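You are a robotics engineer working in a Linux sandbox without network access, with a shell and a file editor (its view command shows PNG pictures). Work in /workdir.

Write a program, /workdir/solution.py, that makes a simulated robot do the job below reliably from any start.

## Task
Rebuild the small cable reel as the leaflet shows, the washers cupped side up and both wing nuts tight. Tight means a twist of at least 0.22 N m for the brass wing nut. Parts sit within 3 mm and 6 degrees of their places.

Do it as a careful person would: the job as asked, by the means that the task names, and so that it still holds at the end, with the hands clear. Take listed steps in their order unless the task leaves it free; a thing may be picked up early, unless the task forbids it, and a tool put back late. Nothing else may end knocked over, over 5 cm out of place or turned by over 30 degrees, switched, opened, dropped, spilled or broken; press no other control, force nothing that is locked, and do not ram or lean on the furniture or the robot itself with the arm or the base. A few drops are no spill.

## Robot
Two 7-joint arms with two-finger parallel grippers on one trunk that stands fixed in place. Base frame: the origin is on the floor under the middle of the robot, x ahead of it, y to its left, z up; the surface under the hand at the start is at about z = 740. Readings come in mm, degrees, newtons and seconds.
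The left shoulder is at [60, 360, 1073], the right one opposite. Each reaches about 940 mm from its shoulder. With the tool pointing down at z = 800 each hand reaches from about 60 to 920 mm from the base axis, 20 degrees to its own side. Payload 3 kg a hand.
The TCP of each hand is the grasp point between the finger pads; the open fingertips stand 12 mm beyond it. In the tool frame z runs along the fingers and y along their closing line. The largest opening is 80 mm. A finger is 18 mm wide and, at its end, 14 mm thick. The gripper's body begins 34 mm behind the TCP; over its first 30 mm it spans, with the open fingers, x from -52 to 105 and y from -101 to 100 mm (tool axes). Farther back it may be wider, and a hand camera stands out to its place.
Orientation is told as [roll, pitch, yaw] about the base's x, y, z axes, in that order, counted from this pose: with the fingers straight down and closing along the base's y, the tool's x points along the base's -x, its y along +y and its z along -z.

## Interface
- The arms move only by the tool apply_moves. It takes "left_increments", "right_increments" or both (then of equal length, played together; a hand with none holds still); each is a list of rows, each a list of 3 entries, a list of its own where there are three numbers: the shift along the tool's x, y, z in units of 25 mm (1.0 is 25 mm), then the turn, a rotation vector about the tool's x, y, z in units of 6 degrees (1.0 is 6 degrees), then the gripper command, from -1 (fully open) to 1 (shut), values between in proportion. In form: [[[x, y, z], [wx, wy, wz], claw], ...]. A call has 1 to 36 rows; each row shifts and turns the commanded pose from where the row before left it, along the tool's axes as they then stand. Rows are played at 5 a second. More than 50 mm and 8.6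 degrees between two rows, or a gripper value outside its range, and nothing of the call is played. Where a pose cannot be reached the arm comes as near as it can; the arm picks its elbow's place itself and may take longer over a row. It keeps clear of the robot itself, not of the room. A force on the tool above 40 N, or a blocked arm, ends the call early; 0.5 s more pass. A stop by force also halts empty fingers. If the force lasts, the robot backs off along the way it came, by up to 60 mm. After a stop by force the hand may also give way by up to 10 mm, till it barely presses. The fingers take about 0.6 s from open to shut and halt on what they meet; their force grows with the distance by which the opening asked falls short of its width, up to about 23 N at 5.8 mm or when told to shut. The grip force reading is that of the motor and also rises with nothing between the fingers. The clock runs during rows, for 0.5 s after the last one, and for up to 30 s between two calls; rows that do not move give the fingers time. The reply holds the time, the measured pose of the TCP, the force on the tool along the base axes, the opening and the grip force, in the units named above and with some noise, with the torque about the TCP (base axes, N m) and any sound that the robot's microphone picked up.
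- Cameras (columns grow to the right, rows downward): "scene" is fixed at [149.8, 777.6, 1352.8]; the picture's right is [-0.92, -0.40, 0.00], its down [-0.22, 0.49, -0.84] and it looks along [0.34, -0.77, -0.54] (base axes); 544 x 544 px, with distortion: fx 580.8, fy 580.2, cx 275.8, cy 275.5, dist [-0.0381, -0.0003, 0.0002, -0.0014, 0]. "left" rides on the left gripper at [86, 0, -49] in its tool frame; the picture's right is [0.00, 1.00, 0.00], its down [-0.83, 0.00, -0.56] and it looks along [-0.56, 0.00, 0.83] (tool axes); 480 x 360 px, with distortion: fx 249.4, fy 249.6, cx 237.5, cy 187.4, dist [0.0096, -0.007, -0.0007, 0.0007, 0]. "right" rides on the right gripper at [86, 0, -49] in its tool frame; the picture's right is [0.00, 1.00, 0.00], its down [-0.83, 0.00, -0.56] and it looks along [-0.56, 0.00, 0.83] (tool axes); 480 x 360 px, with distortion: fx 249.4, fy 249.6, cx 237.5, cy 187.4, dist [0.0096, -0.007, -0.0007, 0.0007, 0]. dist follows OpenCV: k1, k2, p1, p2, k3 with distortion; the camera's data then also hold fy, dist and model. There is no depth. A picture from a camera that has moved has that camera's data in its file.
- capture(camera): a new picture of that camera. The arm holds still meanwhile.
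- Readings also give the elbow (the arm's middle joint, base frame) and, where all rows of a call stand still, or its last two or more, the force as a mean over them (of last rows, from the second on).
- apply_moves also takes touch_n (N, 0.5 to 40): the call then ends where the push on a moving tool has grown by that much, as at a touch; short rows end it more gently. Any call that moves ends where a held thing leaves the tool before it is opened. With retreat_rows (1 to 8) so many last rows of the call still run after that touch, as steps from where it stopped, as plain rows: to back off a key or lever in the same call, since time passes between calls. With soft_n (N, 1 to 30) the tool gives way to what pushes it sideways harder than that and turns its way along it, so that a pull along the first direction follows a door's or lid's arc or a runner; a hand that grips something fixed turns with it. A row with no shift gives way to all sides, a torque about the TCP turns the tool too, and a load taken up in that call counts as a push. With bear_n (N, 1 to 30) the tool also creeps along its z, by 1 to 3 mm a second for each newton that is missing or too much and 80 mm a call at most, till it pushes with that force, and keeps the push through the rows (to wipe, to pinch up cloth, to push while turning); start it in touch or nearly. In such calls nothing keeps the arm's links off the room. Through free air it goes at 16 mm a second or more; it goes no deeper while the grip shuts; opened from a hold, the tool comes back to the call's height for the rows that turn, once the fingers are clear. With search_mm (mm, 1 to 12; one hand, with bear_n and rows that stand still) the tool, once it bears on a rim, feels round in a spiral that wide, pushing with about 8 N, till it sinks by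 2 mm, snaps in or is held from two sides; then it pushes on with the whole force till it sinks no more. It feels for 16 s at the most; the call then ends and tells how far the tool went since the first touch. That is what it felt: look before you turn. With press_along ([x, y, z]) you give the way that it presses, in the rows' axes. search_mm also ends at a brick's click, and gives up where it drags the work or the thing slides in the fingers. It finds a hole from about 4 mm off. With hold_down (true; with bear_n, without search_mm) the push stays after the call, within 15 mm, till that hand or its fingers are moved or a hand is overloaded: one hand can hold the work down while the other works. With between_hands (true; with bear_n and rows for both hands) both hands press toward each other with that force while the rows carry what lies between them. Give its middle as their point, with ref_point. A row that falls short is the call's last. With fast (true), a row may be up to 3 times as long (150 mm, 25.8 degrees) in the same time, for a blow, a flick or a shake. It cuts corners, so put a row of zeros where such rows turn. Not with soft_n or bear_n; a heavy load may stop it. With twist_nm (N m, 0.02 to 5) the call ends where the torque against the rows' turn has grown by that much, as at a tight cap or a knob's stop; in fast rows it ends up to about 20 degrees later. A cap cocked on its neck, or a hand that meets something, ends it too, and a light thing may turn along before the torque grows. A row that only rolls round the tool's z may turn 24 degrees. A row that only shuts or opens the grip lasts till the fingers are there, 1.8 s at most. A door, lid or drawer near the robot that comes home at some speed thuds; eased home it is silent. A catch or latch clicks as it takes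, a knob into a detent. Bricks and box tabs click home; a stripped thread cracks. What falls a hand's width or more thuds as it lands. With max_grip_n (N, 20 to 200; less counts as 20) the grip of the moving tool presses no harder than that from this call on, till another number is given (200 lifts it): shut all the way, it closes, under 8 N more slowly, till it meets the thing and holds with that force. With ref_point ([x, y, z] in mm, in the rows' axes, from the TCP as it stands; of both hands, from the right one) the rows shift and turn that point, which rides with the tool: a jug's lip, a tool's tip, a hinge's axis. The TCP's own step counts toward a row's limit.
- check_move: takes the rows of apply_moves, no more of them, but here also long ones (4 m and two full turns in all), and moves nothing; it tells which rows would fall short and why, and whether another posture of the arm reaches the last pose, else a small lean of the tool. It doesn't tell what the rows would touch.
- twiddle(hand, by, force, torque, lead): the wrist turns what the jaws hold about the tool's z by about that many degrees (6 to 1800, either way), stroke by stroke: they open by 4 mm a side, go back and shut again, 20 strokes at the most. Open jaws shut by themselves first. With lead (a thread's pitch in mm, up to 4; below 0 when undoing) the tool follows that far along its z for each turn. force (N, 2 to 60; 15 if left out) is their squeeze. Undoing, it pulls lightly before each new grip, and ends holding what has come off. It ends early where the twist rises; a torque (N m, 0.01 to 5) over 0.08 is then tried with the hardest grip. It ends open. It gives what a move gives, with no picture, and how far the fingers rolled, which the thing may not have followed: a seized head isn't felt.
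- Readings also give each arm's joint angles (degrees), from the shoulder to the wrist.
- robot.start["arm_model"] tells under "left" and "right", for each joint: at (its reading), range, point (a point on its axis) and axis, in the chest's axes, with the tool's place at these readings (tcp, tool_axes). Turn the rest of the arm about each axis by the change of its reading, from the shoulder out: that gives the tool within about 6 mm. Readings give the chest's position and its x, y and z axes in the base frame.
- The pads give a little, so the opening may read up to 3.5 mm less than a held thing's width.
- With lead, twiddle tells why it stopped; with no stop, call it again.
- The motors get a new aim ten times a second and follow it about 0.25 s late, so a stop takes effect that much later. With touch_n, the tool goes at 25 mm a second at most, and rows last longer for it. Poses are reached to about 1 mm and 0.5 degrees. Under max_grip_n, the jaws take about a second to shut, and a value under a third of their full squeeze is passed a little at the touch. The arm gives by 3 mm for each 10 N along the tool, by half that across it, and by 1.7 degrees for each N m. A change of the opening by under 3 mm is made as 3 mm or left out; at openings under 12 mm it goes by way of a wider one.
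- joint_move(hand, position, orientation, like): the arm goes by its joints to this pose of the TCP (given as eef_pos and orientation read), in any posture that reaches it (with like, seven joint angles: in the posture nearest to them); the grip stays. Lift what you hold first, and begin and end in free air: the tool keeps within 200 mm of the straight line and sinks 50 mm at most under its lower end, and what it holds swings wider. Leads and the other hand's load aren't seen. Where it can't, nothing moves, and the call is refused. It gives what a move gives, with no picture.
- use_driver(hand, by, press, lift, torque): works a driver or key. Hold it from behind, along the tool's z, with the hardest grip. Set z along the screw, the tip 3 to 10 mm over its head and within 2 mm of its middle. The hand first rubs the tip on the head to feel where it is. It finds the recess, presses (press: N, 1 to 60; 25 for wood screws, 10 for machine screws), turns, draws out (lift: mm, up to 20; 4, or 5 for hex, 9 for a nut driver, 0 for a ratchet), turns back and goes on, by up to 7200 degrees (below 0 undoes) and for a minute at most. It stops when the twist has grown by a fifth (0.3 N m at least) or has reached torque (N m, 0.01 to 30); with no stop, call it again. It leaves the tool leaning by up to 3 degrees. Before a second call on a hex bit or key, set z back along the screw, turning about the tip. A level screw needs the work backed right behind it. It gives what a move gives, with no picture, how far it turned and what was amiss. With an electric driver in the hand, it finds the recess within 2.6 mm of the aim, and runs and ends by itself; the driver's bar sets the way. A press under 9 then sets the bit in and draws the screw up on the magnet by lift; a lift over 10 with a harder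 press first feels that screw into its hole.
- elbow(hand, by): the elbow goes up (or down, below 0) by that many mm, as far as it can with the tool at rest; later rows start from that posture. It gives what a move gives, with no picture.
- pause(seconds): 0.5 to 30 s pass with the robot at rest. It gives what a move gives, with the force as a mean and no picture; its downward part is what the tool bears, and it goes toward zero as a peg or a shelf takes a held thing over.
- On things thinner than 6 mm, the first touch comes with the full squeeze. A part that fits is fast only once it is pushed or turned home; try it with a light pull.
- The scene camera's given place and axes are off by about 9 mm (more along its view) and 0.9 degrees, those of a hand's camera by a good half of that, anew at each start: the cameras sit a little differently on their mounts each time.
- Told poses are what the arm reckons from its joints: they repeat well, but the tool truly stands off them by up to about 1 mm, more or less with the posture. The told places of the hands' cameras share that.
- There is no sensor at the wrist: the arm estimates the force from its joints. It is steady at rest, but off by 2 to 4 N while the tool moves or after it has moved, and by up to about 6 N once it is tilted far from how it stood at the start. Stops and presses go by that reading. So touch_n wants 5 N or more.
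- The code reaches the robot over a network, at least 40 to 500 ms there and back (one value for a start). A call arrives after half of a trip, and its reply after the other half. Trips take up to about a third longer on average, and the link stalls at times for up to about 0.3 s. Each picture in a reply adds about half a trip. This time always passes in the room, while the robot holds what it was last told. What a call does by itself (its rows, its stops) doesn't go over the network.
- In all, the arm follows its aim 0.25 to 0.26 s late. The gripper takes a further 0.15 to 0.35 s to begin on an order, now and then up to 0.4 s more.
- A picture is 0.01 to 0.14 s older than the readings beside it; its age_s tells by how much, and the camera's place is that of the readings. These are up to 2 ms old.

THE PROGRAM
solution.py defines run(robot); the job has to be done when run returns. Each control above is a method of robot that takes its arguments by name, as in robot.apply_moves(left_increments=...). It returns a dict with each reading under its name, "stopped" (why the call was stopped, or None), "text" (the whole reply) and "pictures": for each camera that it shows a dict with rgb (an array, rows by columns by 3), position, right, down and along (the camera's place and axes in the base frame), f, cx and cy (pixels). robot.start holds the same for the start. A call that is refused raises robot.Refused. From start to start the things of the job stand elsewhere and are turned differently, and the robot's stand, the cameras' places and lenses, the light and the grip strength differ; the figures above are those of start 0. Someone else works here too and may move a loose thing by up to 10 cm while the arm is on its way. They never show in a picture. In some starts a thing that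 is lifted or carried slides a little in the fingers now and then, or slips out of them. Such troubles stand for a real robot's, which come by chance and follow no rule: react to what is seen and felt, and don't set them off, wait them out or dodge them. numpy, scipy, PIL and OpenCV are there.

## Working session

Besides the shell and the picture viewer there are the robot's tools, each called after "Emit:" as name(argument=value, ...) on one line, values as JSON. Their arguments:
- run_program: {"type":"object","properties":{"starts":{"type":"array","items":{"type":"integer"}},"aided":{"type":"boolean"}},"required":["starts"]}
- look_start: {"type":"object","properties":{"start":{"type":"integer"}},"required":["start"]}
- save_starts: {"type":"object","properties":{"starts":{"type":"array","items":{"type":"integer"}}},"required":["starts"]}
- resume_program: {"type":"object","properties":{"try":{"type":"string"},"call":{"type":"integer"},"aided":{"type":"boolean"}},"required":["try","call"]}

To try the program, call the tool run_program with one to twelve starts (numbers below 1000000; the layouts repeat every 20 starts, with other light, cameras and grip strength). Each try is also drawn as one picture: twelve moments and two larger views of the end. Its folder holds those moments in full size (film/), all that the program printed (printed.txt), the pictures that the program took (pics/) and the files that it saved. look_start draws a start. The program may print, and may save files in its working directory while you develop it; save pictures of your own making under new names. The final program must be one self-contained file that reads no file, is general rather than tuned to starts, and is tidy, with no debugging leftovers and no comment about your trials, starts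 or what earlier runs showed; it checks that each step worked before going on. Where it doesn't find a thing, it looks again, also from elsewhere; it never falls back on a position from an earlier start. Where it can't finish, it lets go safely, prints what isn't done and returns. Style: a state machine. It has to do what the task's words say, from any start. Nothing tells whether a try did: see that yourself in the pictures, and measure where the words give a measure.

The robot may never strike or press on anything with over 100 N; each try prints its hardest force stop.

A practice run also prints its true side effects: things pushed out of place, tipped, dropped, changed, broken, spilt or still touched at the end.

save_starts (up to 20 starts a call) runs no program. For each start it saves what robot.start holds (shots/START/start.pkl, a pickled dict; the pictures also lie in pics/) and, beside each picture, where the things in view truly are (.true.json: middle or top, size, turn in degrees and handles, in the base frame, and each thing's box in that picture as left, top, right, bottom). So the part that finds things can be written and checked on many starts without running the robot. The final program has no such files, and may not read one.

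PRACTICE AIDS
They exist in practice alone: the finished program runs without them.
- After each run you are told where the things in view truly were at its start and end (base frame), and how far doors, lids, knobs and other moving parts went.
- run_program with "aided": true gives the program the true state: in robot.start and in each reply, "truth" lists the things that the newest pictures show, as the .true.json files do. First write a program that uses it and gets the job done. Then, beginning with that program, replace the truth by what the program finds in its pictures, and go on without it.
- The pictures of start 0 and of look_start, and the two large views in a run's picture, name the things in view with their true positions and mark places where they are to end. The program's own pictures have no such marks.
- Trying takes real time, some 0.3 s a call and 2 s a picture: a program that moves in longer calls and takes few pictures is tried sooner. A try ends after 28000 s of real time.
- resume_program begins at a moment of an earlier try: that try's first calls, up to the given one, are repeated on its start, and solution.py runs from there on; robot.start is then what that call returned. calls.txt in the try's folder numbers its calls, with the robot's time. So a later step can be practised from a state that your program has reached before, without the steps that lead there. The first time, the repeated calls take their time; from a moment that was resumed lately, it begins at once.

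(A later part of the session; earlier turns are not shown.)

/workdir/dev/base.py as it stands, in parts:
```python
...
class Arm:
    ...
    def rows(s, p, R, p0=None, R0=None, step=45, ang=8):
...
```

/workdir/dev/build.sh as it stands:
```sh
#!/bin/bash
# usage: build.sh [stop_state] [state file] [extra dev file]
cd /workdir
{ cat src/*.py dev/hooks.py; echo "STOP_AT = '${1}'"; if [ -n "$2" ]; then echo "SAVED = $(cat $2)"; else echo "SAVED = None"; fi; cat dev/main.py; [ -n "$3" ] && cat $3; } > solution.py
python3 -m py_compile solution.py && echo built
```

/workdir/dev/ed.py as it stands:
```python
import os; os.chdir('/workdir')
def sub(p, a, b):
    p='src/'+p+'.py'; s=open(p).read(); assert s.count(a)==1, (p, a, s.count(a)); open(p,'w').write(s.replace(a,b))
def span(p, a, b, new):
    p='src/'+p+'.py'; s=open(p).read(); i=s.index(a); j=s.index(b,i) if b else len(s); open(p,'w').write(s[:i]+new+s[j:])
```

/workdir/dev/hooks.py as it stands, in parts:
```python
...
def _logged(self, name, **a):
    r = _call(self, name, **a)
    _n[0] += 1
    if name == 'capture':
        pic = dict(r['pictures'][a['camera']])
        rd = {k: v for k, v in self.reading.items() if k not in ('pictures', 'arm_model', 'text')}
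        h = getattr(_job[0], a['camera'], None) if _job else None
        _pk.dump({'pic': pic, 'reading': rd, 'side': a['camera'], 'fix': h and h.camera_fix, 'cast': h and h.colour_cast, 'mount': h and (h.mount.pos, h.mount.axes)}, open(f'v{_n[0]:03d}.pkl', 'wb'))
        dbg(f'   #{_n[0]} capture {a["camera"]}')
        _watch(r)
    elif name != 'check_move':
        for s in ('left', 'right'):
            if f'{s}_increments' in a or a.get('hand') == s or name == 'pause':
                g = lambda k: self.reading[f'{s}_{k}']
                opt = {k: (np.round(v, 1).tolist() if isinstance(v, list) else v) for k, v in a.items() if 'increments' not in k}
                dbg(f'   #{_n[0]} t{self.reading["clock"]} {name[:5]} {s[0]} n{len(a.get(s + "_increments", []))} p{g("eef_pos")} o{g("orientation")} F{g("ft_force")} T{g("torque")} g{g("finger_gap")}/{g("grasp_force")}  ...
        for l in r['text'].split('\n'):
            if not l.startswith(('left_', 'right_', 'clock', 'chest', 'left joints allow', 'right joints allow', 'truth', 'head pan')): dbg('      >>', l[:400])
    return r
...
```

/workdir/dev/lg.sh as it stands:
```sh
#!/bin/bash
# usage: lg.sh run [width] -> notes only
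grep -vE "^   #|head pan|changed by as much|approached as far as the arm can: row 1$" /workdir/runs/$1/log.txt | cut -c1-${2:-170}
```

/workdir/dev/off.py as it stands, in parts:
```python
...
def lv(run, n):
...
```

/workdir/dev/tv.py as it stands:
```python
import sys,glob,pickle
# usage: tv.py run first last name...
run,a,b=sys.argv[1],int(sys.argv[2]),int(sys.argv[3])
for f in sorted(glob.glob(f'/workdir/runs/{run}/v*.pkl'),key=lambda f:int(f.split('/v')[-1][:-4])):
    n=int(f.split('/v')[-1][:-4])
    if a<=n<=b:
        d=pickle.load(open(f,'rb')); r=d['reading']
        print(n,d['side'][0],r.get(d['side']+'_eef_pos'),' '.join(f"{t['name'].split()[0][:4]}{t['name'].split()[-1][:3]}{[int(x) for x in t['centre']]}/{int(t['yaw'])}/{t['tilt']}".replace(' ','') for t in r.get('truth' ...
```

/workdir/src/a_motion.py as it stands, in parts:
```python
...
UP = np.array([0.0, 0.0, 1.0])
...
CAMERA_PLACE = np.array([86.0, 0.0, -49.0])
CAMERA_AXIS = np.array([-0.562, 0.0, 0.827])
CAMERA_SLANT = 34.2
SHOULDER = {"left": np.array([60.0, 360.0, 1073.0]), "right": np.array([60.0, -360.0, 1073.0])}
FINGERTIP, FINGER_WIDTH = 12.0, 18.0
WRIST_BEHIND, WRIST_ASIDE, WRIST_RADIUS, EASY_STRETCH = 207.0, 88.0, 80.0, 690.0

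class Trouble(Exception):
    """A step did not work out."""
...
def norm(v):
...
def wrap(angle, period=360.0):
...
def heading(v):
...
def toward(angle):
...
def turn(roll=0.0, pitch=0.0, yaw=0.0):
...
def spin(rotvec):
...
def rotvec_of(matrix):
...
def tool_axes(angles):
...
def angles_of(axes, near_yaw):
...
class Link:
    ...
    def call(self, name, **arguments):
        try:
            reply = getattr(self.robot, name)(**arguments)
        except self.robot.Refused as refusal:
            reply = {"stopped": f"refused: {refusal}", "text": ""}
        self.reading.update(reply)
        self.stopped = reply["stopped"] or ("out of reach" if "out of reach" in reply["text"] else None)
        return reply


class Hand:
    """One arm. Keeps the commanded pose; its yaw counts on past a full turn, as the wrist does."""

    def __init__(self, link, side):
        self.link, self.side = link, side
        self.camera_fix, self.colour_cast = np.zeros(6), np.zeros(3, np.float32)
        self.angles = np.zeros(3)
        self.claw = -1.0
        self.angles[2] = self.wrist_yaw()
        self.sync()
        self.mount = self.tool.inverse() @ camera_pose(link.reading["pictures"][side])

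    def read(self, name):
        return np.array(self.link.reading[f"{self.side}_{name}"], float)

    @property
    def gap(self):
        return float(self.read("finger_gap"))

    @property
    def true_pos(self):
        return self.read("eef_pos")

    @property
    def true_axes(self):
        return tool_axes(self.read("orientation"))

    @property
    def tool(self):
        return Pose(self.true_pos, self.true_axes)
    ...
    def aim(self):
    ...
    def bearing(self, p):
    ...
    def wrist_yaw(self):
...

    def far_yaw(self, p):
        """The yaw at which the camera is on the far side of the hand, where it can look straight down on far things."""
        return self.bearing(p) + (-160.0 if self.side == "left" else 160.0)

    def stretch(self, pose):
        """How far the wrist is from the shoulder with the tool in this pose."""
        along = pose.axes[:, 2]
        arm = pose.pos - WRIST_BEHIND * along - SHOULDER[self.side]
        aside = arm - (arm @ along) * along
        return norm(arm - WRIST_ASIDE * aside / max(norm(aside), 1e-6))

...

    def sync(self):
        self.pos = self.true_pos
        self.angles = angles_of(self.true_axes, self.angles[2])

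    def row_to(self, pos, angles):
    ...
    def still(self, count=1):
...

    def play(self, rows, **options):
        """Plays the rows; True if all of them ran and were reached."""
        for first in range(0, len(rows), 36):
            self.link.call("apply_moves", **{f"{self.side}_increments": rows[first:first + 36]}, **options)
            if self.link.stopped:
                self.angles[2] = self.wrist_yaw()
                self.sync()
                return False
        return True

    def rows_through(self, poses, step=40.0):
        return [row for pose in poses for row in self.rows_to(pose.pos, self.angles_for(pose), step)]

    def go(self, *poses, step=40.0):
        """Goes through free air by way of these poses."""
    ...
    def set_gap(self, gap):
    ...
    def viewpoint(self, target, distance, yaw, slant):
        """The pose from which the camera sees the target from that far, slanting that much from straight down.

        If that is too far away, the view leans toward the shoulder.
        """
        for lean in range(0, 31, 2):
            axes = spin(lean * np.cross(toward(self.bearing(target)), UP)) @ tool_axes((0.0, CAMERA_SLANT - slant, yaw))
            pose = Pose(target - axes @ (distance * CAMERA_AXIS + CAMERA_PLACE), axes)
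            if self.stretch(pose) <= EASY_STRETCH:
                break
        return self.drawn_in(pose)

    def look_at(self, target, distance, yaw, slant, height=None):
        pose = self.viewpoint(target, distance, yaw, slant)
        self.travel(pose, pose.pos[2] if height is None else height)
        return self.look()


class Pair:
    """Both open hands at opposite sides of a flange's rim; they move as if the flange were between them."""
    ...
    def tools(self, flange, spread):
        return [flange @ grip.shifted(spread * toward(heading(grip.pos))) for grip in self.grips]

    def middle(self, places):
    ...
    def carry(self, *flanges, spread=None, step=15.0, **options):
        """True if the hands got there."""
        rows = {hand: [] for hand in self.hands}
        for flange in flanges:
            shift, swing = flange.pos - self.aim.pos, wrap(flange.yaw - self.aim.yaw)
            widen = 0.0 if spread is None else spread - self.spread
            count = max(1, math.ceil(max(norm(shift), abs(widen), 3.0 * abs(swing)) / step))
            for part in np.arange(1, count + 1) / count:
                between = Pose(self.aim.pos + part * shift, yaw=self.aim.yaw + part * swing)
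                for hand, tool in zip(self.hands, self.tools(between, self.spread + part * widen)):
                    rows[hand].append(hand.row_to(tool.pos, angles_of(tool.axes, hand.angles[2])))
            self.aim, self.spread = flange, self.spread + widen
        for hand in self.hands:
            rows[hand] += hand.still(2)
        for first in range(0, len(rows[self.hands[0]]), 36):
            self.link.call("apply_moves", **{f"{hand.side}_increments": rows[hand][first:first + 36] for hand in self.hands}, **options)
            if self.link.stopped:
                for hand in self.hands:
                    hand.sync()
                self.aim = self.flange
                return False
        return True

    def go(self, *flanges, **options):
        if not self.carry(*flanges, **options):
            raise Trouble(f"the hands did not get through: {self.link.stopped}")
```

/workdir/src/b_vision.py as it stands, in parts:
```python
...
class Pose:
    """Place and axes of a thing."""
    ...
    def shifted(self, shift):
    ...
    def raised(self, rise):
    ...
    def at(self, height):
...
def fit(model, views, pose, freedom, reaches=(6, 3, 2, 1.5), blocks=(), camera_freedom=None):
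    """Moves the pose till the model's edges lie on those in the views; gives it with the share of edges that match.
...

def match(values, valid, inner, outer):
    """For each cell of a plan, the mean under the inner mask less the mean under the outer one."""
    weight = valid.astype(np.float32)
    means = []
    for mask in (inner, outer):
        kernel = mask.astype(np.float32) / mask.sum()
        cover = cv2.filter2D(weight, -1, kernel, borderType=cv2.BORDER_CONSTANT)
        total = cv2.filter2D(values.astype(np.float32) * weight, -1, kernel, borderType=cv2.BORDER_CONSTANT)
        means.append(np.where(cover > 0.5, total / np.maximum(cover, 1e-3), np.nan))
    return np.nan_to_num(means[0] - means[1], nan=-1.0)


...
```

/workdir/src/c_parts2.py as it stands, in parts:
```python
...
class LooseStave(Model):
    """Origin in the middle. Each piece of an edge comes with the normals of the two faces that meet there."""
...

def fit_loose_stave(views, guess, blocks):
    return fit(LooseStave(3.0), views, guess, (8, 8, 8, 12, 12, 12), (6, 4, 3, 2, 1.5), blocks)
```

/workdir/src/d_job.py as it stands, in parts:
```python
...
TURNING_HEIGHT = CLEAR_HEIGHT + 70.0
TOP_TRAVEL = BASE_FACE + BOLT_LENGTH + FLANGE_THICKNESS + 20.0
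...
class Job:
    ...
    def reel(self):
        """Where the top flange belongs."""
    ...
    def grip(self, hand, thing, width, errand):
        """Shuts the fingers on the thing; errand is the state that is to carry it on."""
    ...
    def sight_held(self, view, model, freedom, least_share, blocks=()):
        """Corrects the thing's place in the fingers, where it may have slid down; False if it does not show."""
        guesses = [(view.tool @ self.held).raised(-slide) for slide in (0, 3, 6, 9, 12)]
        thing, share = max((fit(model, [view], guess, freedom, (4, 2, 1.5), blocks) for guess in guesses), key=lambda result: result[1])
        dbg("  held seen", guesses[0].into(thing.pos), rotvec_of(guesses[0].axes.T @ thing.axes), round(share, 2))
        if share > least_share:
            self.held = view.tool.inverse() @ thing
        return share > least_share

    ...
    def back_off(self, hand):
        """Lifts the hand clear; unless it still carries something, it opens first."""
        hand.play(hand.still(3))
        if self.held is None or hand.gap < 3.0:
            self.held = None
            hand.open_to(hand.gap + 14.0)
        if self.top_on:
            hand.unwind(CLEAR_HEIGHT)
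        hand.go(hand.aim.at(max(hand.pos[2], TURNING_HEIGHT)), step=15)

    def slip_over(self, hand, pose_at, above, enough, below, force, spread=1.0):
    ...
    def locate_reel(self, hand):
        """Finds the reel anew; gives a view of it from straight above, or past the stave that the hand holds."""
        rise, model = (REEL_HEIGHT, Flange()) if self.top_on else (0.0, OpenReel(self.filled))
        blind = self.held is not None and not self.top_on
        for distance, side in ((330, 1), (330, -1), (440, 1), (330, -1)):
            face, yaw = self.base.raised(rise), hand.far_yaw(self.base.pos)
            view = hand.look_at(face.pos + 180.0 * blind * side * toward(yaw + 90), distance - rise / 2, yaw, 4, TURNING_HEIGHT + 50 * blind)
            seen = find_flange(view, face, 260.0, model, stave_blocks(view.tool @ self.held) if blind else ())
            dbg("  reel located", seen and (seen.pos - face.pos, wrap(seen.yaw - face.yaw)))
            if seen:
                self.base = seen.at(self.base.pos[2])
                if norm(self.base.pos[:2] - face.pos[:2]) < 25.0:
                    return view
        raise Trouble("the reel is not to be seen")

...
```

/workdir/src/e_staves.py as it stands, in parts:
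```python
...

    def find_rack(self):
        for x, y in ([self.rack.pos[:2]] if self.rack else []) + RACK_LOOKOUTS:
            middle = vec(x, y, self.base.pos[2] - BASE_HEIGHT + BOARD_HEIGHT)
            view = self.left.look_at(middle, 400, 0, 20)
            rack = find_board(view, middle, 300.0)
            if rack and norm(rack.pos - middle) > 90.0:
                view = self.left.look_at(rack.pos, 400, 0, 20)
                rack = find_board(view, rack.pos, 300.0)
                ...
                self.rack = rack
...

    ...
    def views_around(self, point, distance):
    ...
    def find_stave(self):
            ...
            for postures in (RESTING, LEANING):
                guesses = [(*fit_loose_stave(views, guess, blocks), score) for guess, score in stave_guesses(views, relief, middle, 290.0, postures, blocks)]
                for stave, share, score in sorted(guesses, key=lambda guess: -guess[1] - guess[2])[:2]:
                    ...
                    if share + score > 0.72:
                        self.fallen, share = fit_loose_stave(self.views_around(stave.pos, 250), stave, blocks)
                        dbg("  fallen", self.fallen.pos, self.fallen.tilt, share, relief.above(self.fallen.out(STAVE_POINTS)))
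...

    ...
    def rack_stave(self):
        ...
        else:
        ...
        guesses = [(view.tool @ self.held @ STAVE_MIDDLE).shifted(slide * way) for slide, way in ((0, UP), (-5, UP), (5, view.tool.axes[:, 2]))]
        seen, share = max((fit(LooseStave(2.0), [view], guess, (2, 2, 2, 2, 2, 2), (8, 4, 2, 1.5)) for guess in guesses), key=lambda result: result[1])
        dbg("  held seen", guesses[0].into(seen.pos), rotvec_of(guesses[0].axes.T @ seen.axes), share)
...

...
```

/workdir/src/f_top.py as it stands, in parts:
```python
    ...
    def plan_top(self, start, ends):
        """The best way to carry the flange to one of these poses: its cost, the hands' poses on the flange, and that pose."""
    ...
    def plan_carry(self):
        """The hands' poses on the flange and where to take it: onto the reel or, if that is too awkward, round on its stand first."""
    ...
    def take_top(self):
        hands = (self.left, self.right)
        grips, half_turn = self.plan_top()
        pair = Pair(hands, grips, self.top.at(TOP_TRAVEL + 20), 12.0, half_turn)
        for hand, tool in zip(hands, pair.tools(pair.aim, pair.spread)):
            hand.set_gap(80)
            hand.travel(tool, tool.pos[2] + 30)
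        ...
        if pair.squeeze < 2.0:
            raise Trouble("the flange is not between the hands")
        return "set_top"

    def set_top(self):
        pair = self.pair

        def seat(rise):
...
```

```bash
cd /workdir && cat > /tmp/e4.py <<'E'
exec(open('dev/ed.py').read())
sub('f_top','''        grips, half_turn = self.plan_top()
        pair = Pair(hands, grips, self.top.at(TOP_TRAVEL + 20), 12.0, half_turn)
        for hand, tool in zip(hands, pair.tools(pair.aim, pair.spread)):
''','''        grips, end = self.plan_carry()
        pair = Pair(hands, grips, self.top.at(TOP_TRAVEL + 20), 12.0, 180 * round(wrap(end.yaw - self.reel.yaw) / 180))
        for hand, tool in reversed(list(zip(hands, pair.tools(pair.aim, pair.spread)))):
''')
sub('f_top','''            raise Trouble("the flange is not between the hands")
        return "set_top"
''','''            raise Trouble("the flange is not between the hands")
        if norm(end.pos - self.reel.pos) < 1.0:
            return "set_top"
        self.top = Pose(self.top.pos, yaw=end.yaw)
        return "check_top"
''')
sub('a_motion','''        return [flange @ grip.shifted(spread * toward(heading(grip.pos))) for grip in self.grips]
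''','''        apart = spread * toward(heading(self.grips[0].pos - self.grips[1].pos))
        return [flange @ self.grips[0].shifted(apart), flange @ self.grips[1].shifted(-apart)]
''')
sub('a_motion','''        self.stopped = reply["stopped"] or ("out of reach" if "out of reach" in reply["text"] else None)
        return reply
''','''        self.stopped = reply["stopped"]
        return reply

    def move(self, rows, **options):
        """Plays the rows of one hand or both; True if all of them ran and the last was reached."""
        for first in range(0, max(map(len, rows.values())), 36):
            reply = self.call("apply_moves", **{f"{hand.side}_increments": own[first:first + 36] for hand, own in rows.items()}, **options)
            if self.stopped:
                break
        if not self.stopped and "out of reach" in reply["text"] and any(hand.is_short for hand in rows):
            self.stopped = "out of reach"
        for hand in rows if self.stopped else ():
            hand.sync()
        return not self.stopped
''')
sub('a_motion','''        self.angles[2] = self.wrist_yaw()
        self.sync()
        self.mount''','''        self.sync()
        self.mount''')
sub('a_motion','''        self.angles = np.zeros(3)
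        self.claw = -1.0
''','''        self.claw = -1.0
''')
sub('a_motion','''    def sync(self):
        self.pos = self.true_pos
        self.angles = angles_of(self.true_axes, self.angles[2])
''','''    @property
    def is_short(self):
        return norm(self.true_pos - self.pos) > 3.0 or norm(rotvec_of(self.true_axes.T @ self.axes)) > 2.0

    def sync(self):
        self.pos, self.angles = self.true_pos, angles_of(self.true_axes, self.wrist_yaw())
''')
span('a_motion','    def play(self, rows, **options):','    def rows_through','''    def play(self, rows, **options):
        return self.link.move({self: rows}, **options)

''')
sub('a_motion','''            self.angles[2] = self.wrist_yaw()
            self.sync()

    def drawn_in''','''            self.sync()

    def drawn_in''')
span('a_motion','''        for hand in self.hands:
            rows[hand] += hand.still(2)''','    def go(self, *flanges','''        if not self.link.move({hand: own + hand.still(2) for hand, own in rows.items()}, **options):
            self.aim = self.flange
        return not self.link.stopped

''')
E
python3 /tmp/e4.py; for s in 3 8; do echo == $s; bash dev/lg.sh 041_start$s 170 | grep -v "stave seen\|base seen\|  off\|short\|placed seen\|stops so far" | sed -n '/TROUBLE/,$p' | head -42; done
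```

```text
== 3
TROUBLE set_stave the left hand did not get through: stopped in row 10 (left hand): the held thing left the tool; the commanded pose is now the measured one
STATE check_staves after call 77
   NEW 82 reel stave [676. 171. 752.] 103.0 83
  reel located (array([-0.03,  0.2 ,  0.36]), -0.01025083343270694)
  filled [0, 1, 2]
STATE find_rack after call 82
  board [654.63 300.09 749.5 ] 13.49 0.89
TROUBLE find_rack a slot is out of sight
STATE check_staves after call 84
  reel located (array([ 0.09, -0.09,  0.36]), -0.07908848031445359)
  filled [0, 1, 2]
STATE find_rack after call 89
  board [654.6 300.3 749.5] 13.5 0.87
TROUBLE find_rack a slot is out of sight
STATE check_staves after call 91
  reel located (array([0.  , 0.04, 0.22]), 0.09275360300568991)
  filled [0, 1, 2]
STATE find_rack after call 96
  board [654.37 300.18 749.5 ] 13.53 0.9
rack [654.37 300.18 749.5 ] 13.53 [2, 5] [0, 1, 2]
STATE find_stave after call 98
  fallen? [675.97 172.85 752.48] 81.02 0.81 0.28
  fallen [676.1  172.3  752.16] 81.99 0.78 -1.63
STATE fetch_stave after call 110
  check every row is in reach
  fetch 24.45 [681.17 204.13 767.16] [ 3.92 21.93 84.1 ] 46.0 [718.51 245.68 835.5 ] [  0.   -60.    13.53]
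  down [-0.27  0.17 -0.36]
STATE rack_stave after call 116
  check every row is in reach
  held seen [-0.21  0.05 -1.42] [-0.28  0.64 -0.54] 0.84
STATE find_rack after call 125
  board [654.17 299.7  749.5 ] 13.42 0.91
rack [654.17 299.7  749.5 ] 13.42 [2, 3, 5] [0, 1, 2]
STATE take_stave after call 127
STATE set_stave after call 134
  held seen [-0.1   0.04  0.36] [0.06 0.18 0.02] 0.66
  held seen [-0.03  0.08 -0.04] [ 0.03  0.02 -0.01] 0.61
   NEW 144 reel stave [556.  14. 797.] 3.0 0
STATE take_stave after call 144
STATE set_stave after call 150
  held seen [ 0.41  0.19 -2.39] [ 0.04  0.02 -0.02] 0.94
  held seen [ 0.14  0.02 -0.25] [ 0.03 -0.12 -0.02] 0.79
== 8
TROUBLE set_stave the left hand did not get through: stopped in row 7 (left hand): the held thing left the tool; the commanded pose is now the measured one
STATE check_staves after call 26
   NEW 31 reel stave [380. 311. 755.] 172.0 90
  reel located (array([-0.37,  0.08,  0.17]), -0.02323537226885719)
  filled []
STATE find_rack after call 31
  board [484.5  355.19 749.45] 2.19 0.92
TROUBLE find_rack a slot is out of sight
STATE check_staves after call 33
  reel located (array([ 0.2 , -0.3 ,  0.14]), 0.008976304328683682)
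  filled []
STATE find_rack after call 38
  board [484.34 355.14 749.45] 2.21 0.92
rack [484.34 355.14 749.45] 2.21 [1, 2, 3, 4, 5] []
STATE find_stave after call 40
  fallen? [380.36 311.79 755.02] 90.73 0.75 0.23
TROUBLE find_stave the left hand did not get through: out of reach
STATE check_staves after call 47
  reel located (array([-0.23,  0.05, -0.4 ]), 0.03625918559885122)
  filled []
STATE find_rack after call 53
  board [484.34 355.54 749.45] 2.24 0.93
TROUBLE find_rack a slot is out of sight
STATE check_staves after call 56
  reel located (array([-0.22,  0.04, -0.01]), -0.03549503143671018)
  filled []
STATE find_rack after call 61
  board [484.32 354.85 749.45] 2.23 0.92
rack [484.32 354.85 749.45] 2.23 [1, 2, 3, 4, 5] []
STATE find_stave after call 64
  fallen? [380.4  311.69 755.63] 90.9 0.73 0.21
TROUBLE find_stave the left hand did not get through: out of reach
STATE check_staves after call 72
  reel located (array([ 0.13, -0.04, -0.19]), 0.05167379154374885)
  filled []
STATE find_rack after call 78
  board [484.03 354.94 749.45] 2.2 0.92
rack [484.03 354.94 749.45] 2.2 [1, 2, 3, 4, 5] []
STATE find_stave after call 81
  fallen? [380.25 312.09 754.91] 90.69 0.73 0.31
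TROUBLE find_stave the left hand did not get through: out of reach
STATE check_staves after call 89
```

```bash
cd /workdir && grep -v "stops so far" runs/041_start8/log.txt | awk '/STATE find_stave after call 40/,/STATE check_staves after call 47/' | cut -c1-230; bash dev/lg.sh 041_start3 170 | grep -v "stave seen\|base seen\|  off\|short\|placed seen\|stops so far" | sed -n '/after call 150/,$p' | head -34; python3 dev/vm.py m.png 3 0.8 runs/041_start3/v084.pkl runs/041_start3/v098.pkl runs/041_start8/v033.pkl
```

```text
STATE find_stave after call 40
   #41 t90.1 apply l n24 p[474.7,212.5,1082.9] o[0.2,26.3,-179.7] F[-3.0,0.6,1.9] T[-0.12,-0.11,0.03] g28.1/0.1 j[27,-30,-6,154,-23,32,-142] e[-14,408,1388] 
   #42 capture left
   #43 t93.4 apply l n13 p[489.1,310.8,1067.2] o[0.0,9.1,-99.7] F[-1.0,1.7,1.1] T[-0.18,0.0,0.02] g28.1/0.0 j[10,-20,-1,140,-11,60,-84] e[32,366,1398] 
   #44 capture left
   #45 t96.7 apply l n13 p[372.9,228.9,1067.4] o[0.1,9.1,-9.6] F[-0.8,0.5,0.7] T[0.09,0.05,0.15] g28.1/0.0 j[3,-33,17,148,11,73,3] e[-48,341,1381] 
   #46 capture left
  fallen? [380.36 311.79 755.02] 90.73 0.75 0.23
   #47 t108.7 apply l n26 p[359.3,307.4,1030.4] o[0.2,26.1,-168.6] F[-1.8,0.4,1.3] T[-0.14,0.04,-0.02] g28.1/0.1 j[62,-83,-48,174,-72,78,-108] e[-31,659,1167] 
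      >> left hand out of reach, approached as far as the arm can: row 22 (row 22: the arm would meet the robot's body; short by 36.0 mm and 0.0 degrees)
TROUBLE find_stave the left hand did not get through: out of reach
STATE check_staves after call 47
STATE set_stave after call 150
  held seen [ 0.41  0.19 -2.39] [ 0.04  0.02 -0.02] 0.94
  held seen [ 0.14  0.02 -0.25] [ 0.03 -0.12 -0.02] 0.79
   NEW 160 reel stave [588. -34. 797.] -117.0 0
STATE take_stave after call 160
STATE set_stave after call 166
      >> heard: thud
      >> stopped in row 10 (left hand): the held thing left the tool; the commanded pose is now the measured one
TROUBLE set_stave the left hand did not get through: stopped in row 10 (left hand): the held thing left the tool; the commanded pose is now the measured one
STATE check_staves after call 167
   NEW 172 reel stave [729. 176. 746.] 98.0 90
  reel located (array([-0.12,  0.05,  0.08]), -0.031022914613686225)
  filled [0, 1, 2, 3, 4]
STATE find_rack after call 172
  board [654.21 300.04 749.52] 13.39 0.96
TROUBLE find_rack a slot is out of sight
STATE check_staves after call 174
  reel located (array([ 0.18, -0.1 ,  0.34]), -0.03182337847019312)
  filled [0, 1, 2, 3, 4]
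STATE find_rack after call 179
  board [654.17 300.04 749.52] 13.38 0.96
TROUBLE find_rack a slot is out of sight
STATE check_staves after call 181
  reel located (array([-0.08, -0.15,  0.23]), 0.06166313153522651)
  filled [0, 1, 2, 3, 4]
STATE find_rack after call 186
  board [654.   300.39 749.52] 13.44 0.97
rack [654.   300.39 749.52] 13.44 [] [0, 1, 2, 3, 4]
STATE find_stave after call 188
  fallen? [727.9  180.04 751.8 ] 83.2 0.65 0.44
  fallen [727.78 180.26 752.13] 82.04 0.5 -7.2
  fallen? [581.04 144.81 745.79] 88.66 0.44 0.23
  fallen? [726.3  181.72 761.95] 69.38 0.54 0.28
  fallen [728.09 179.31 757.25] 75.82 0.49 -2.76
```

View /workdir/m.png

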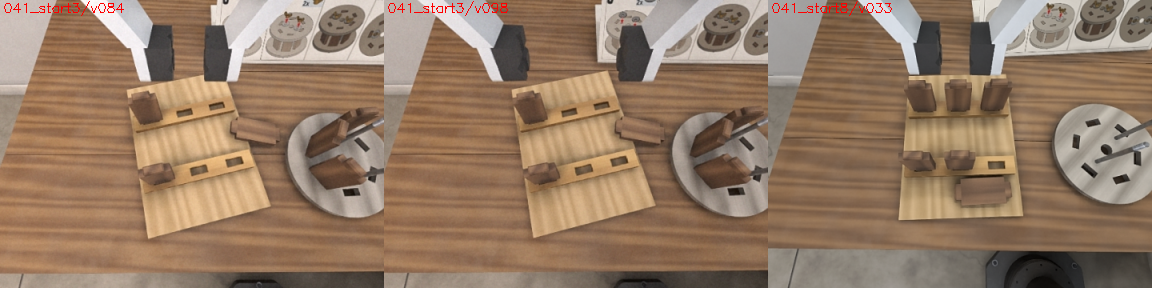

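```bash
cd /workdir && grep -v "stops so far" runs/041_start3/log.txt | awk '/STATE find_stave after call 188/,0' | grep -v apply | head -30 | cut -c1-120 | tr '\n' ';'; python3 dev/tv.py 041_start3 196 200 stave | cut -c1-400; python3 dev/vm.py m.png 3 0.85 runs/041_start3/v196.pkl runs/041_start3/v198.pkl runs/041_start3/v200.pkl
```

```text
STATE find_stave after call 188;   #190 capture left;   #192 capture left;   #194 capture left;  fallen? [727.9  180.04 751.8 ] 83.2 0.65 0.44;   #196 capture left;   #198 capture left;   #200 capture left;  fallen [727.78 180.26 752.13] 82.04 0.5 -7.2;  fallen? [581.04 144.81 745.79] 88.66 0.44 0.23;  fallen? [726.3  181.72 761.95] 69.38 0.54 0.28;   #202 capture left;   #204 capture left;   #206 capture left;  fallen [728.09 179.31 757.25] 75.82 0.49 -2.76;  fallen? [718.47 134.52 779.81] 45.97 0.43 0.16;   #208 capture left;   #210 capture left;   #212 capture left;  fallen? [729.47 177.67 745.86] 88.26 0.59 0.35;   #214 capture left;   #216 capture left;   #218 capture left;  fallen [729.09 177.21 745.73] 89.71 0.77 -9.38;STATE fetch_stave after call 218;STATE drag_stave after call 218;  drag [ 11.65 -43.47   0.  ] [729.09 177.21 763.74] 11.74;      >> stopped in row 9 (left hand): the force on the tool changed by as much as was asked; the commanded pose now lie;STATE check_staves after call 222;   #227 capture left;196 l [706.8, 178.8, 917.4] reelsta[588,-34,797]/-117/0 reelsta[583,66,797]/-57/0 reelsta[673,20,797]/-177/0 reelsta[729,176,746]/98/90 reelsta[556,14,797]/3/0 reelsta[641,69,797]/-117/0 stavboa[654,299,750]/-77/0
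198 l [730.1, 209.3, 916.1] reelsta[588,-34,797]/-117/0 reelsta[583,66,797]/-57/0 reelsta[673,20,797]/-177/0 reelsta[729,176,746]/98/90 reelsta[556,14,797]/3/0 reelsta[641,69,797]/-117/0 stavboa[654,299,750]/-77/0
200 l [698.8, 183.1, 916.0] reelsta[588,-34,797]/-117/0 reelsta[583,66,797]/-57/0 reelsta[673,20,797]/-177/0 reelsta[729,176,746]/98/90 reelsta[556,14,797]/3/0 reelsta[641,69,797]/-117/0 stavboa[654,299,750]/-77/0
```

View /workdir/m.png

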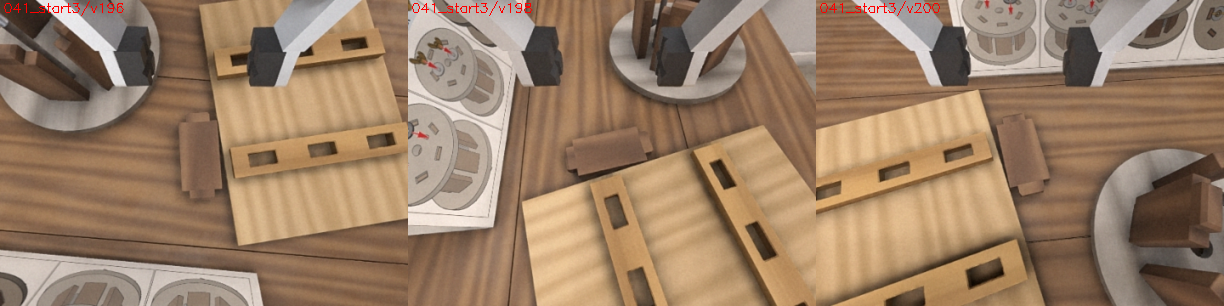

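```bash
cd /workdir && cat > /tmp/e5.py <<'E'
exec(open('dev/ed.py').read())
sub('c_parts2','''def fit_loose_stave(views, guess, blocks):
    return fit(LooseStave(3.0), views, guess, (8, 8, 8, 12, 12, 12), (6, 4, 3, 2, 1.5), blocks)
''','''def fit_loose_stave(views, guesses, blocks):
    return best_fit(LooseStave(3.0), views, guesses, (8, 8, 8, 12, 12, 12), (6, 4, 3, 2, 1.5), blocks)


def settled(stave):
    """The stave's pose, and others near it in which it lies level."""
    upward = max((sign * axis for axis in stave.axes.T for sign in (-1, 1)), key=lambda axis: axis[2])
    level = Pose(stave.pos, spin(np.degrees(np.cross(upward, UP))) @ stave.axes)
    return [stave, stave.raised(-5), level, level.raised(-5), level.raised(-10)]
''')
sub('b_vision','''def match(values, valid, inner, outer):''','''def best_fit(model, views, guesses, *arguments):
    return max((fit(model, views, guess, *arguments) for guess in guesses), key=lambda result: result[1])


def match(values, valid, inner, outer):''')
sub('d_job','''max((fit(model, [view], guess, freedom, (4, 2, 1.5), blocks) for guess in guesses), key=lambda result: result[1])''','''best_fit(model, [view], guesses, freedom, (4, 2, 1.5), blocks)''')
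sub('e_staves','''max((fit(LooseStave(2.0), [view], guess, (2, 2, 2, 2, 2, 2), (8, 4, 2, 1.5)) for guess in guesses), key=lambda result: result[1])''','''best_fit(LooseStave(2.0), [view], guesses, (2, 2, 2, 2, 2, 2), (8, 4, 2, 1.5))''')
sub('e_staves','fit_loose_stave(views, guess, blocks), score)','fit_loose_stave(views, [guess], blocks), score)')
sub('e_staves','self.views_around(stave.pos, 250), stave, blocks)','self.views_around(stave.pos, 250), settled(stave), blocks)')
sub('d_job','''        hand.go(hand.aim.at(max(hand.pos[2], TURNING_HEIGHT)), step=15)
''','''        hand.go(hand.drawn_in(hand.aim.at(max(hand.pos[2], TURNING_HEIGHT))), step=15)
        if self.held is None:
            hand.set_gap(80)
''')
sub('e_staves','''    def find_rack(self):
''','''    def find_rack(self):
        self.left.set_gap(80)
''')
span('a_motion','    def far_yaw(self, p):','    def stretch(self, pose):','''    def steep_yaw(self, p):
        """A yaw at which the camera can look straight down on p: for a far place it has to be on the far side of the hand."""
        if norm((p - SHOULDER[self.side])[:2]) < 500.0:
            return self.bearing(p)
        return self.bearing(p) + (-160.0 if self.side == "left" else 160.0)

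''')
span('a_motion','        If that is too far away, the view leans toward the shoulder.','    def look_at','''        If that is too far from the shoulder or too near, the view leans toward it or away.
        """
        for lean in sorted(range(-20, 31, 2), key=abs):
            axes = spin(lean * np.cross(toward(self.bearing(target)), UP)) @ tool_axes((0.0, CAMERA_SLANT - slant, yaw))
            pose = Pose(target - axes @ (distance * CAMERA_AXIS + CAMERA_PLACE), axes)
            if LEAST_STRETCH <= self.stretch(pose) <= EASY_STRETCH:
                break
        return self.drawn_in(pose)

''')
sub('a_motion','WRIST_BEHIND, WRIST_ASIDE, WRIST_RADIUS, EASY_STRETCH = 207.0, 88.0, 80.0, 690.0','WRIST_BEHIND, WRIST_ASIDE, WRIST_RADIUS = 207.0, 88.0, 80.0\nLEAST_STRETCH, EASY_STRETCH = 220.0, 690.0')
sub('d_job','hand.far_yaw(','hand.steep_yaw(')
sub('e_staves','hand.far_yaw(','hand.steep_yaw(')
E
python3 /tmp/e5.py; cat > /tmp/t3.py <<'E'
exec(open('dev/off.py').read())
vs=[lv('041_start3',n) for n in (196,198,200)]
g=Pose((727.9,180.04,751.8),turn(yaw=98)@turn(roll=0,pitch=0)@turn(yaw=0)@turn(pitch=0))
for tilt in (83,69):
  for sgn in (1,-1):
    g=Pose((727.9,180.04,751.8+(83-tilt)*.7),turn(yaw=8)@turn(pitch=sgn*tilt))
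    for gs in ([g],settled(g)):
        p,s=fit_loose_stave(vs,gs,()); print(tilt,sgn,p.pos,round(p.tilt),round(s,2))
h=Hand.__new__(Hand); h.side='left'
for p,o in (((359.3,307.4,1030.4),(0,26,-168)),((474.7,212.5,1082.9),(0,26.3,-179.7)),((420,340,1030),(0,0,0)),((330,354,770),(0,0,0))): print(h.stretch(Pose(p,tool_axes(o))))
E
python3 /tmp/t3.py; grep -n far_yaw src/*.py dev/*.py
```

```text
83 1 [729.15 177.09 745.15] 90 0.75
83 1 [729.15 177.08 745.13] 90 0.75
83 -1 [729.2  177.11 745.19] 90 0.75
83 -1 [729.2  177.11 745.19] 90 0.75
69 1 [728.12 179.   757.12] 76 0.5
69 1 [729.16 177.1  745.17] 90 0.75
69 -1 [728.56 178.83 753.72] 77 0.49
69 -1 [729.2  177.11 745.21] 90 0.75
178.5237323899315
317.85732442269506
318.09164961035015
205.8258198450058
dev/drop.py:19:            for yaw, slant in ((hand.far_yaw(mid), 4), (hand.bearing(mid) - 80, 25), (hand.bearing(mid), 25)):
```

```bash
cd /workdir && cat > /tmp/e6.py <<'E'
exec(open('dev/ed.py').read())
span('a_motion','        for lean in sorted(range(-20, 31, 2), key=abs):','    def look_at','''        poses = []
        for lean in sorted(range(-16, 31, 2), key=abs):
            axes = spin(lean * np.cross(toward(self.bearing(target)), UP)) @ tool_axes((0.0, CAMERA_SLANT - slant, yaw))
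            poses.append(Pose(target - axes @ (distance * CAMERA_AXIS + CAMERA_PLACE), axes))
        return self.drawn_in(min(poses, key=lambda pose: max(0.0, LEAST_STRETCH - self.stretch(pose), self.stretch(pose) - EASY_STRETCH)))

''')
sub('a_motion','LEAST_STRETCH, EASY_STRETCH = 220.0, 690.0','LEAST_STRETCH, EASY_STRETCH = 235.0, 690.0')
E
python3 /tmp/e6.py; sed -i 's/far_yaw/steep_yaw/' dev/drop.py; sed -i "s/'head pan'))/'head pan', 'stops so far'))/" dev/hooks.py; bash dev/build.sh
```

```text
built
```

Emit:
run_program(starts=[0,3,8,10,13,16], aided=true)

```text
start 0: the program ran to its end; ended at 1519 s after 690 calls; force stops 1, the hardest at 204 N; side effects: none; picture: runs/042_start0/film.png
truly, at the start (base frame, mm): bolted reel flange middle [456.0, 15.0, 803.0], turned 45.0 degrees; reel stave middle [390.0, 363.0, 801.0], turned 5.0 degrees; reel stave middle [395.0, 295.0, 801.0], turned 5.0 degrees; reel stave middle [401.0, 227.0, 801.0], turned 5.0 degrees; reel stave middle [509.0, 373.0, 801.0], turned 5.0 degrees; reel stave middle [515.0, 305.0, 801.0], turned 5.0 degrees; reel stave middle [521.0, 238.0, 801.0], turned 5.0 degrees; loose reel flange middle [477.0, -260.0, 790.0], turned -90.0 degrees; cupped washer middle [320.0, -178.0, 761.0], turned -90.0 degrees; cupped washer middle [320.0, -230.0, 761.0], turned -90.0 degrees; brass wing nut middle [370.0, -338.0, 757.0], turned 139.0 degrees; brass wing nut middle [320.0, -340.0, 762.0], turned 0.0 degrees; flange board middle [432.0, -260.0, 762.0], turned -90.0 degrees; stave board middle [455.0, 300.0, 750.0], turned -85.0 degrees; leaflet middle [741.0, 78.0, 873.0], turned -93.0 degrees
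truly, at the end (base frame, mm): bolted reel flange middle [469.0, 23.0, 803.0], turned 9.0 degrees; reel stave middle [449.0, -31.0, 797.0], turned -111.0 degrees; reel stave middle [432.0, 68.0, 797.0], turned -50.0 degrees; reel stave middle [526.0, 33.0, 797.0], turned -171.0 degrees; reel stave middle [506.0, -21.0, 797.0], turned 129.0 degrees; reel stave middle [412.0, 14.0, 797.0], turned 9.0 degrees; reel stave middle [489.0, 78.0, 797.0], turned -111.0 degrees; loose reel flange middle [469.0, 24.0, 843.0], turned -171.0 degrees; cupped washer middle [436.0, 17.0, 851.0], turned 148.0 degrees; cupped washer middle [503.0, 30.0, 851.0], turned 44.0 degrees; brass wing nut middle [503.0, 29.0, 861.0], turned -108.0 degrees; brass wing nut middle [436.0, 18.0, 861.0], turned -46.0 degrees; stave board middle [455.0, 300.0, 750.0], turned -85.0 degrees; flange board middle [432.0, -260.0, 762.0], turned -90.0 degrees
The reel is rebuilt and both wing nuts are tight.
END None

start 3: the program ran to its end; ended at 1012 s after 498 calls; force stops 0; side effects: none; picture: runs/042_start3/film.png
truly, at the start (base frame, mm): bolted reel flange middle [615.0, 16.0, 803.0], turned -177.0 degrees; reel stave middle [580.0, 351.0, 801.0], turned 13.0 degrees; reel stave middle [596.0, 285.0, 801.0], turned 13.0 degrees; reel stave middle [612.0, 219.0, 801.0], turned 13.0 degrees; reel stave middle [697.0, 379.0, 801.0], turned 13.0 degrees; reel stave middle [713.0, 313.0, 801.0], turned 13.0 degrees; reel stave middle [729.0, 247.0, 801.0], turned 13.0 degrees; loose reel flange middle [679.0, -261.0, 790.0], turned -90.0 degrees; cupped washer middle [522.0, -180.0, 761.0], turned -90.0 degrees; cupped washer middle [522.0, -232.0, 761.0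], turned -90.0 degrees; brass wing nut middle [522.0, -288.0, 762.0], turned 0.0 degrees; brass wing nut middle [651.0, -377.0, 748.0], turned 158.0 degrees; flange board middle [634.0, -261.0, 762.0], turned -90.0 degrees; stave board middle [654.0, 299.0, 750.0], turned -77.0 degrees
truly, at the end (base frame, mm): bolted reel flange middle [624.0, 21.0, 803.0], turned 175.0 degrees; reel stave middle [591.0, -26.0, 797.0], turned -125.0 degrees; reel stave middle [599.0, 74.0, 797.0], turned -65.0 degrees; reel stave middle [682.0, 17.0, 797.0], turned 175.0 degrees; reel stave middle [649.0, -31.0, 797.0], turned -65.0 degrees; reel stave middle [567.0, 26.0, 797.0], turned -5.0 degrees; reel stave middle [657.0, 69.0, 797.0], turned -125.0 degrees; loose reel flange middle [624.0, 22.0, 843.0], turned 175.0 degrees; cupped washer middle [590.0, 24.0, 851.0], turned -114.0 degrees; cupped washer middle [658.0, 19.0, 851.0], turned -118.0 degrees; brass wing nut middle [658.0, 18.0, 874.0], turned -50.0 degrees; brass wing nut middle [658.0, 18.0, 861.0], turned -75.0 degrees; flange board middle [634.0, -261.0, 762.0], turned -90.0 degrees; stave board middle [654.0, 299.0, 750.0], turned -77.0 degrees
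TROUBLE run_down 355 the reel has slipped
TROUBLE take_nut 422 the brass thing does not look like a wing nut
TROUBLE take_nut 435 the brass thing does not look like a wing nut
TROUBLE take_nut 448 the brass thing does not look like a wing nut
TROUBLE take_nut 461 the brass thing does not look like a wing nut
TROUBLE take_nut 475 the brass thing does not look like a wing nut
TROUBLE take_nut 488 the brass thing does not look like a wing nut
END check_small_parts
Not done: 1 wing nut(s) to tighten, 1 last check to pass

start 8: the program ran to its end; ended at 651 s after 337 calls; force stops 0; side effects: none; picture: runs/042_start8/film.png
truly, at the start (base frame, mm): bolted reel flange middle [460.0, 69.0, 803.0], turned -46.0 degrees; reel stave middle [421.0, 420.0, 801.0], turned 2.0 degrees; reel stave middle [424.0, 353.0, 801.0], turned 2.0 degrees; reel stave middle [426.0, 285.0, 801.0], turned 2.0 degrees; reel stave middle [541.0, 425.0, 801.0], turned 2.0 degrees; reel stave middle [544.0, 357.0, 801.0], turned 2.0 degrees; reel stave middle [546.0, 289.0, 801.0], turned 2.0 degrees; loose reel flange middle [514.0, -201.0, 790.0], turned -90.0 degrees; cupped washer middle [356.0, -120.0, 761.0], turned -90.0 degrees; cupped washer middle [357.0, -172.0, 761.0], turned -90.0 degrees; brass wing nut middle [409.0, -249.0, 757.0], turned 86.0 degrees; brass wing nut middle [368.0, -311.0, 757.0], turned 67.0 degrees; stave board middle [484.0, 355.0, 750.0], turned -88.0 degrees; leaflet middle [798.0, 111.0, 873.0], turned -85.0 degrees; flange board middle [469.0, -201.0, 762.0], turned -90.0 degrees
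truly, at the end (base frame, mm): bolted reel flange middle [461.0, 70.0, 803.0], turned -45.0 degrees; reel stave middle [404.0, 55.0, 797.0], turned 15.0 degrees; reel stave middle [476.0, 126.0, 797.0], turned -106.0 degrees; reel stave middle [502.0, 29.0, 797.0], turned 135.0 degrees; reel stave middle [596.0, 157.0, 746.0], turned 132.0 degrees; reel stave middle [420.0, 111.0, 797.0], turned -45.0 degrees; reel stave middle [517.0, 85.0, 797.0], turned -165.0 degrees; loose reel flange middle [514.0, -201.0, 790.0], turned -90.0 degrees; cupped washer middle [356.0, -120.0, 761.0], turned -90.0 degrees; cupped washer middle [357.0, -172.0, 761.0], turned -90.0 degrees; brass wing nut middle [409.0, -249.0, 757.0], turned 86.0 degrees; brass wing nut middle [368.0, -311.0, 757.0], turned 67.0 degrees; stave board middle [484.0, 355.0, 750.0], turned -88.0 degrees; flange board middle [469.0, -201.0, 762.0], turned -90.0 degrees
TROUBLE set_stave 106 the left hand did not get through: stopped in row 7 (left hand): the held thing 
END fetch_stave
Not done: 1 stave(s) to set, 1 top flange to put on, 2 washer(s) to lay, 2 wing nut(s) to tighten, 1 last check to pass

start 10: the program ran to its end; ended at 1408 s after 740 calls; force stops 0; side effects: none; picture: runs/042_start10/film.png
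truly, at the start (base frame, mm): bolted reel flange middle [745.0, 25.0, 803.0], turned -67.0 degrees; reel stave middle [660.0, 376.0, 801.0], turned 14.0 degrees; reel stave middle [676.0, 310.0, 801.0], turned 14.0 degrees; reel stave middle [692.0, 244.0, 801.0], turned 14.0 degrees; reel stave middle [776.0, 404.0, 801.0], turned 14.0 degrees; reel stave middle [792.0, 338.0, 801.0], turned 14.0 degrees; reel stave middle [808.0, 272.0, 801.0], turned 14.0 degrees; loose reel flange middle [777.0, -260.0, 790.0], turned -90.0 degrees; cupped washer middle [620.0, -178.0, 761.0], turned -90.0 degrees; cupped washer middle [620.0, -230.0, 761.0], turned -90.0 degrees; brass wing nut middle [711.0, -376.0, 748.0], turned -149.0 degrees; brass wing nut middle [654.0, -353.0, 757.0], turned 107.0 degrees; flange board middle [732.0, -260.0, 762.0], turned -90.0 degrees; stave board middle [734.0, 324.0, 750.0], turned -76.0 degrees
truly, at the end (base frame, mm): bolted reel flange middle [754.0, 34.0, 803.0], turned -77.0 degrees; reel stave middle [699.0, 51.0, 797.0], turned -17.0 degrees; reel stave middle [797.0, 74.0, 797.0], turned -137.0 degrees; reel stave middle [768.0, -22.0, 797.0], turned -76.0 degrees; reel stave middle [712.0, -6.0, 797.0], turned 44.0 degrees; reel stave middle [741.0, 90.0, 797.0], turned -77.0 degrees; reel stave middle [810.0, 18.0, 797.0], turned -17.0 degrees; loose reel flange middle [754.0, 34.0, 843.0], turned -76.0 degrees; cupped washer middle [747.0, 67.0, 851.0], turned -127.0 degrees; cupped washer middle [762.0, 0.0, 851.0], turned -115.0 degrees; brass wing nut middle [762.0, 1.0, 861.0], turned -46.0 degrees; brass wing nut middle [746.0, 67.0, 864.0], turned 157.0 degrees; stave board middle [734.0, 324.0, 750.0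], turned -76.0 degrees; flange board middle [732.0, -260.0, 762.0], turned -90.0 degrees
TROUBLE set_stave 61 the left hand did not get through: stopped in row 9 (left hand): the held thing 
TROUBLE fetch_stave 86 the left hand did not get through: stopped in row 4 (left hand): the held thing 
TROUBLE take_nut 300 there is no room to take the wing nut
TROUBLE take_nut 312 there is no room to take the wing nut
TROUBLE run_down 687 the right hand did not get through: out of reach
TROUBLE run_down 699 the right hand did not get through: out of reach
TROUBLE run_down 730 the right hand did not get through: out of reach
END check_small_parts
Not done: 1 wing nut(s) to tighten, 1 last check to pass

start 13: the program ran to its end; ended at 1324 s after 695 calls; force stops 0; side effects: none; picture: runs/042_start13/film.png
truly, at the start (base frame, mm): bolted reel flange middle [541.0, 10.0, 803.0], turned -174.0 degrees; reel stave middle [504.0, 387.0, 801.0], turned -3.0 degrees; reel stave middle [501.0, 319.0, 801.0], turned -3.0 degrees; reel stave middle [498.0, 251.0, 801.0], turned -3.0 degrees; reel stave middle [624.0, 382.0, 801.0], turned -3.0 degrees; reel stave middle [621.0, 314.0, 801.0], turned -3.0 degrees; reel stave middle [618.0, 246.0, 801.0], turned -3.0 degrees; loose reel flange middle [578.0, -236.0, 790.0], turned -85.0 degrees; cupped washer middle [414.0, -167.0, 761.0], turned -85.0 degrees; cupped washer middle [419.0, -219.0, 761.0], turned -85.0 degrees; brass wing nut middle [423.0, -275.0, 762.0], turned 5.0 degrees; brass wing nut middle [428.0, -329.0, 762.0], turned 5.0 degrees; stave board middle [561.0, 317.0, 750.0], turned -93.0 degrees; flange board middle [533.0, -240.0, 762.0], turned -85.0 degrees; leaflet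 middle [820.0, -41.0, 873.0], turned -86.0 degrees
truly, at the end (base frame, mm): bolted reel flange middle [553.0, 28.0, 803.0], turned 161.0 degrees; reel stave middle [509.0, -9.0, 797.0], turned -139.0 degrees; reel stave middle [542.0, 86.0, 797.0], turned -79.0 degrees; reel stave middle [607.0, 9.0, 797.0], turned 161.0 degrees; reel stave middle [563.0, -28.0, 797.0], turned -79.0 degrees; reel stave middle [498.0, 48.0, 797.0], turned -19.0 degrees; reel stave middle [596.0, 66.0, 797.0], turned -139.0 degrees; loose reel flange middle [552.0, 29.0, 843.0], turned 160.0 degrees; cupped washer middle [521.0, 40.0, 851.0], turned -140.0 degrees; cupped washer middle [585.0, 17.0, 851.0], turned 137.0 degrees; brass wing nut middle [585.0, 17.0, 861.0], turned -110.0 degrees; brass wing nut middle [521.0, 40.0, 861.0], turned -53.0 degrees; flange board middle [533.0, -240.0, 762.0], turned -85.0 degrees; stave board middle [561.0, 317.0, 750.0], turned -93.0 degrees
The reel is rebuilt and both wing nuts are tight.
END None

start 16: the program ran to its end; ended at 987 s after 525 calls; force stops 0; side effects: none; picture: runs/042_start16/film.png
truly, at the start (base frame, mm): bolted reel flange middle [385.0, -83.0, 803.0], turned -62.0 degrees; reel stave middle [394.0, 295.0, 801.0], turned -8.0 degrees; reel stave middle [384.0, 227.0, 801.0], turned -8.0 degrees; reel stave middle [375.0, 160.0, 801.0], turned -8.0 degrees; reel stave middle [513.0, 278.0, 801.0], turned -8.0 degrees; reel stave middle [503.0, 210.0, 801.0], turned -8.0 degrees; reel stave middle [493.0, 143.0, 801.0], turned -8.0 degrees; loose reel flange middle [510.0, -349.0, 790.0], turned -89.0 degrees; cupped washer middle [351.0, -271.0, 761.0], turned -89.0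 degrees; cupped washer middle [352.0, -323.0, 761.0], turned -89.0 degrees; brass wing nut middle [349.0, -445.0, 757.0], turned 157.0 degrees; brass wing nut middle [415.0, -442.0, 757.0], turned 168.0 degrees; leaflet middle [733.0, -8.0, 873.0], turned -91.0 degrees; stave board middle [444.0, 219.0, 750.0], turned -98.0 degrees; flange board middle [465.0, -350.0, 762.0], turned -89.0 degrees
truly, at the end (base frame, mm): bolted reel flange middle [399.0, -67.0, 803.0], turned -78.0 degrees; reel stave middle [344.0, -49.0, 797.0], turned -18.0 degrees; reel stave middle [442.0, -28.0, 797.0], turned -138.0 degrees; reel stave middle [411.0, -124.0, 797.0], turned 102.0 degrees; reel stave middle [356.0, -106.0, 797.0], turned -138.0 degrees; reel stave middle [388.0, -11.0, 797.0], turned -78.0 degrees; reel stave middle [455.0, -85.0, 797.0], turned 162.0 degrees; loose reel flange middle [399.0, -67.0, 843.0], turned -78.0 degrees; cupped washer middle [392.0, -34.0, 851.0], turned -118.0 degrees; cupped washer middle [406.0, -101.0, 851.0], turned -27.0 degrees; brass wing nut middle [347.0, -444.0, 757.0], turned 157.0 degrees; brass wing nut middle [406.0, -101.0, 861.0], turned -37.0 degrees; flange board middle [465.0, -350.0, 762.0], turned -89.0 degrees; stave board middle [444.0, 219.0, 750.0], turned -98.0 degrees
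TROUBLE set_stave 28 the left hand did not get through: stopped in row 7 (left hand): the held thing 
TROUBLE take_nut 271 the fingers met something over the wing nut
TROUBLE run_down 439 the fingers are not on the nut's barrel
TROUBLE take_nut 482 there is no room to take the wing nut
TROUBLE take_nut 493 there is no room to take the wing nut
TROUBLE take_nut 504 there is no room to take the wing nut
TROUBLE take_nut 515 there is no room to take the wing nut
END check_small_parts
Not done: 1 wing nut(s) to tighten, 1 last check to pass
```

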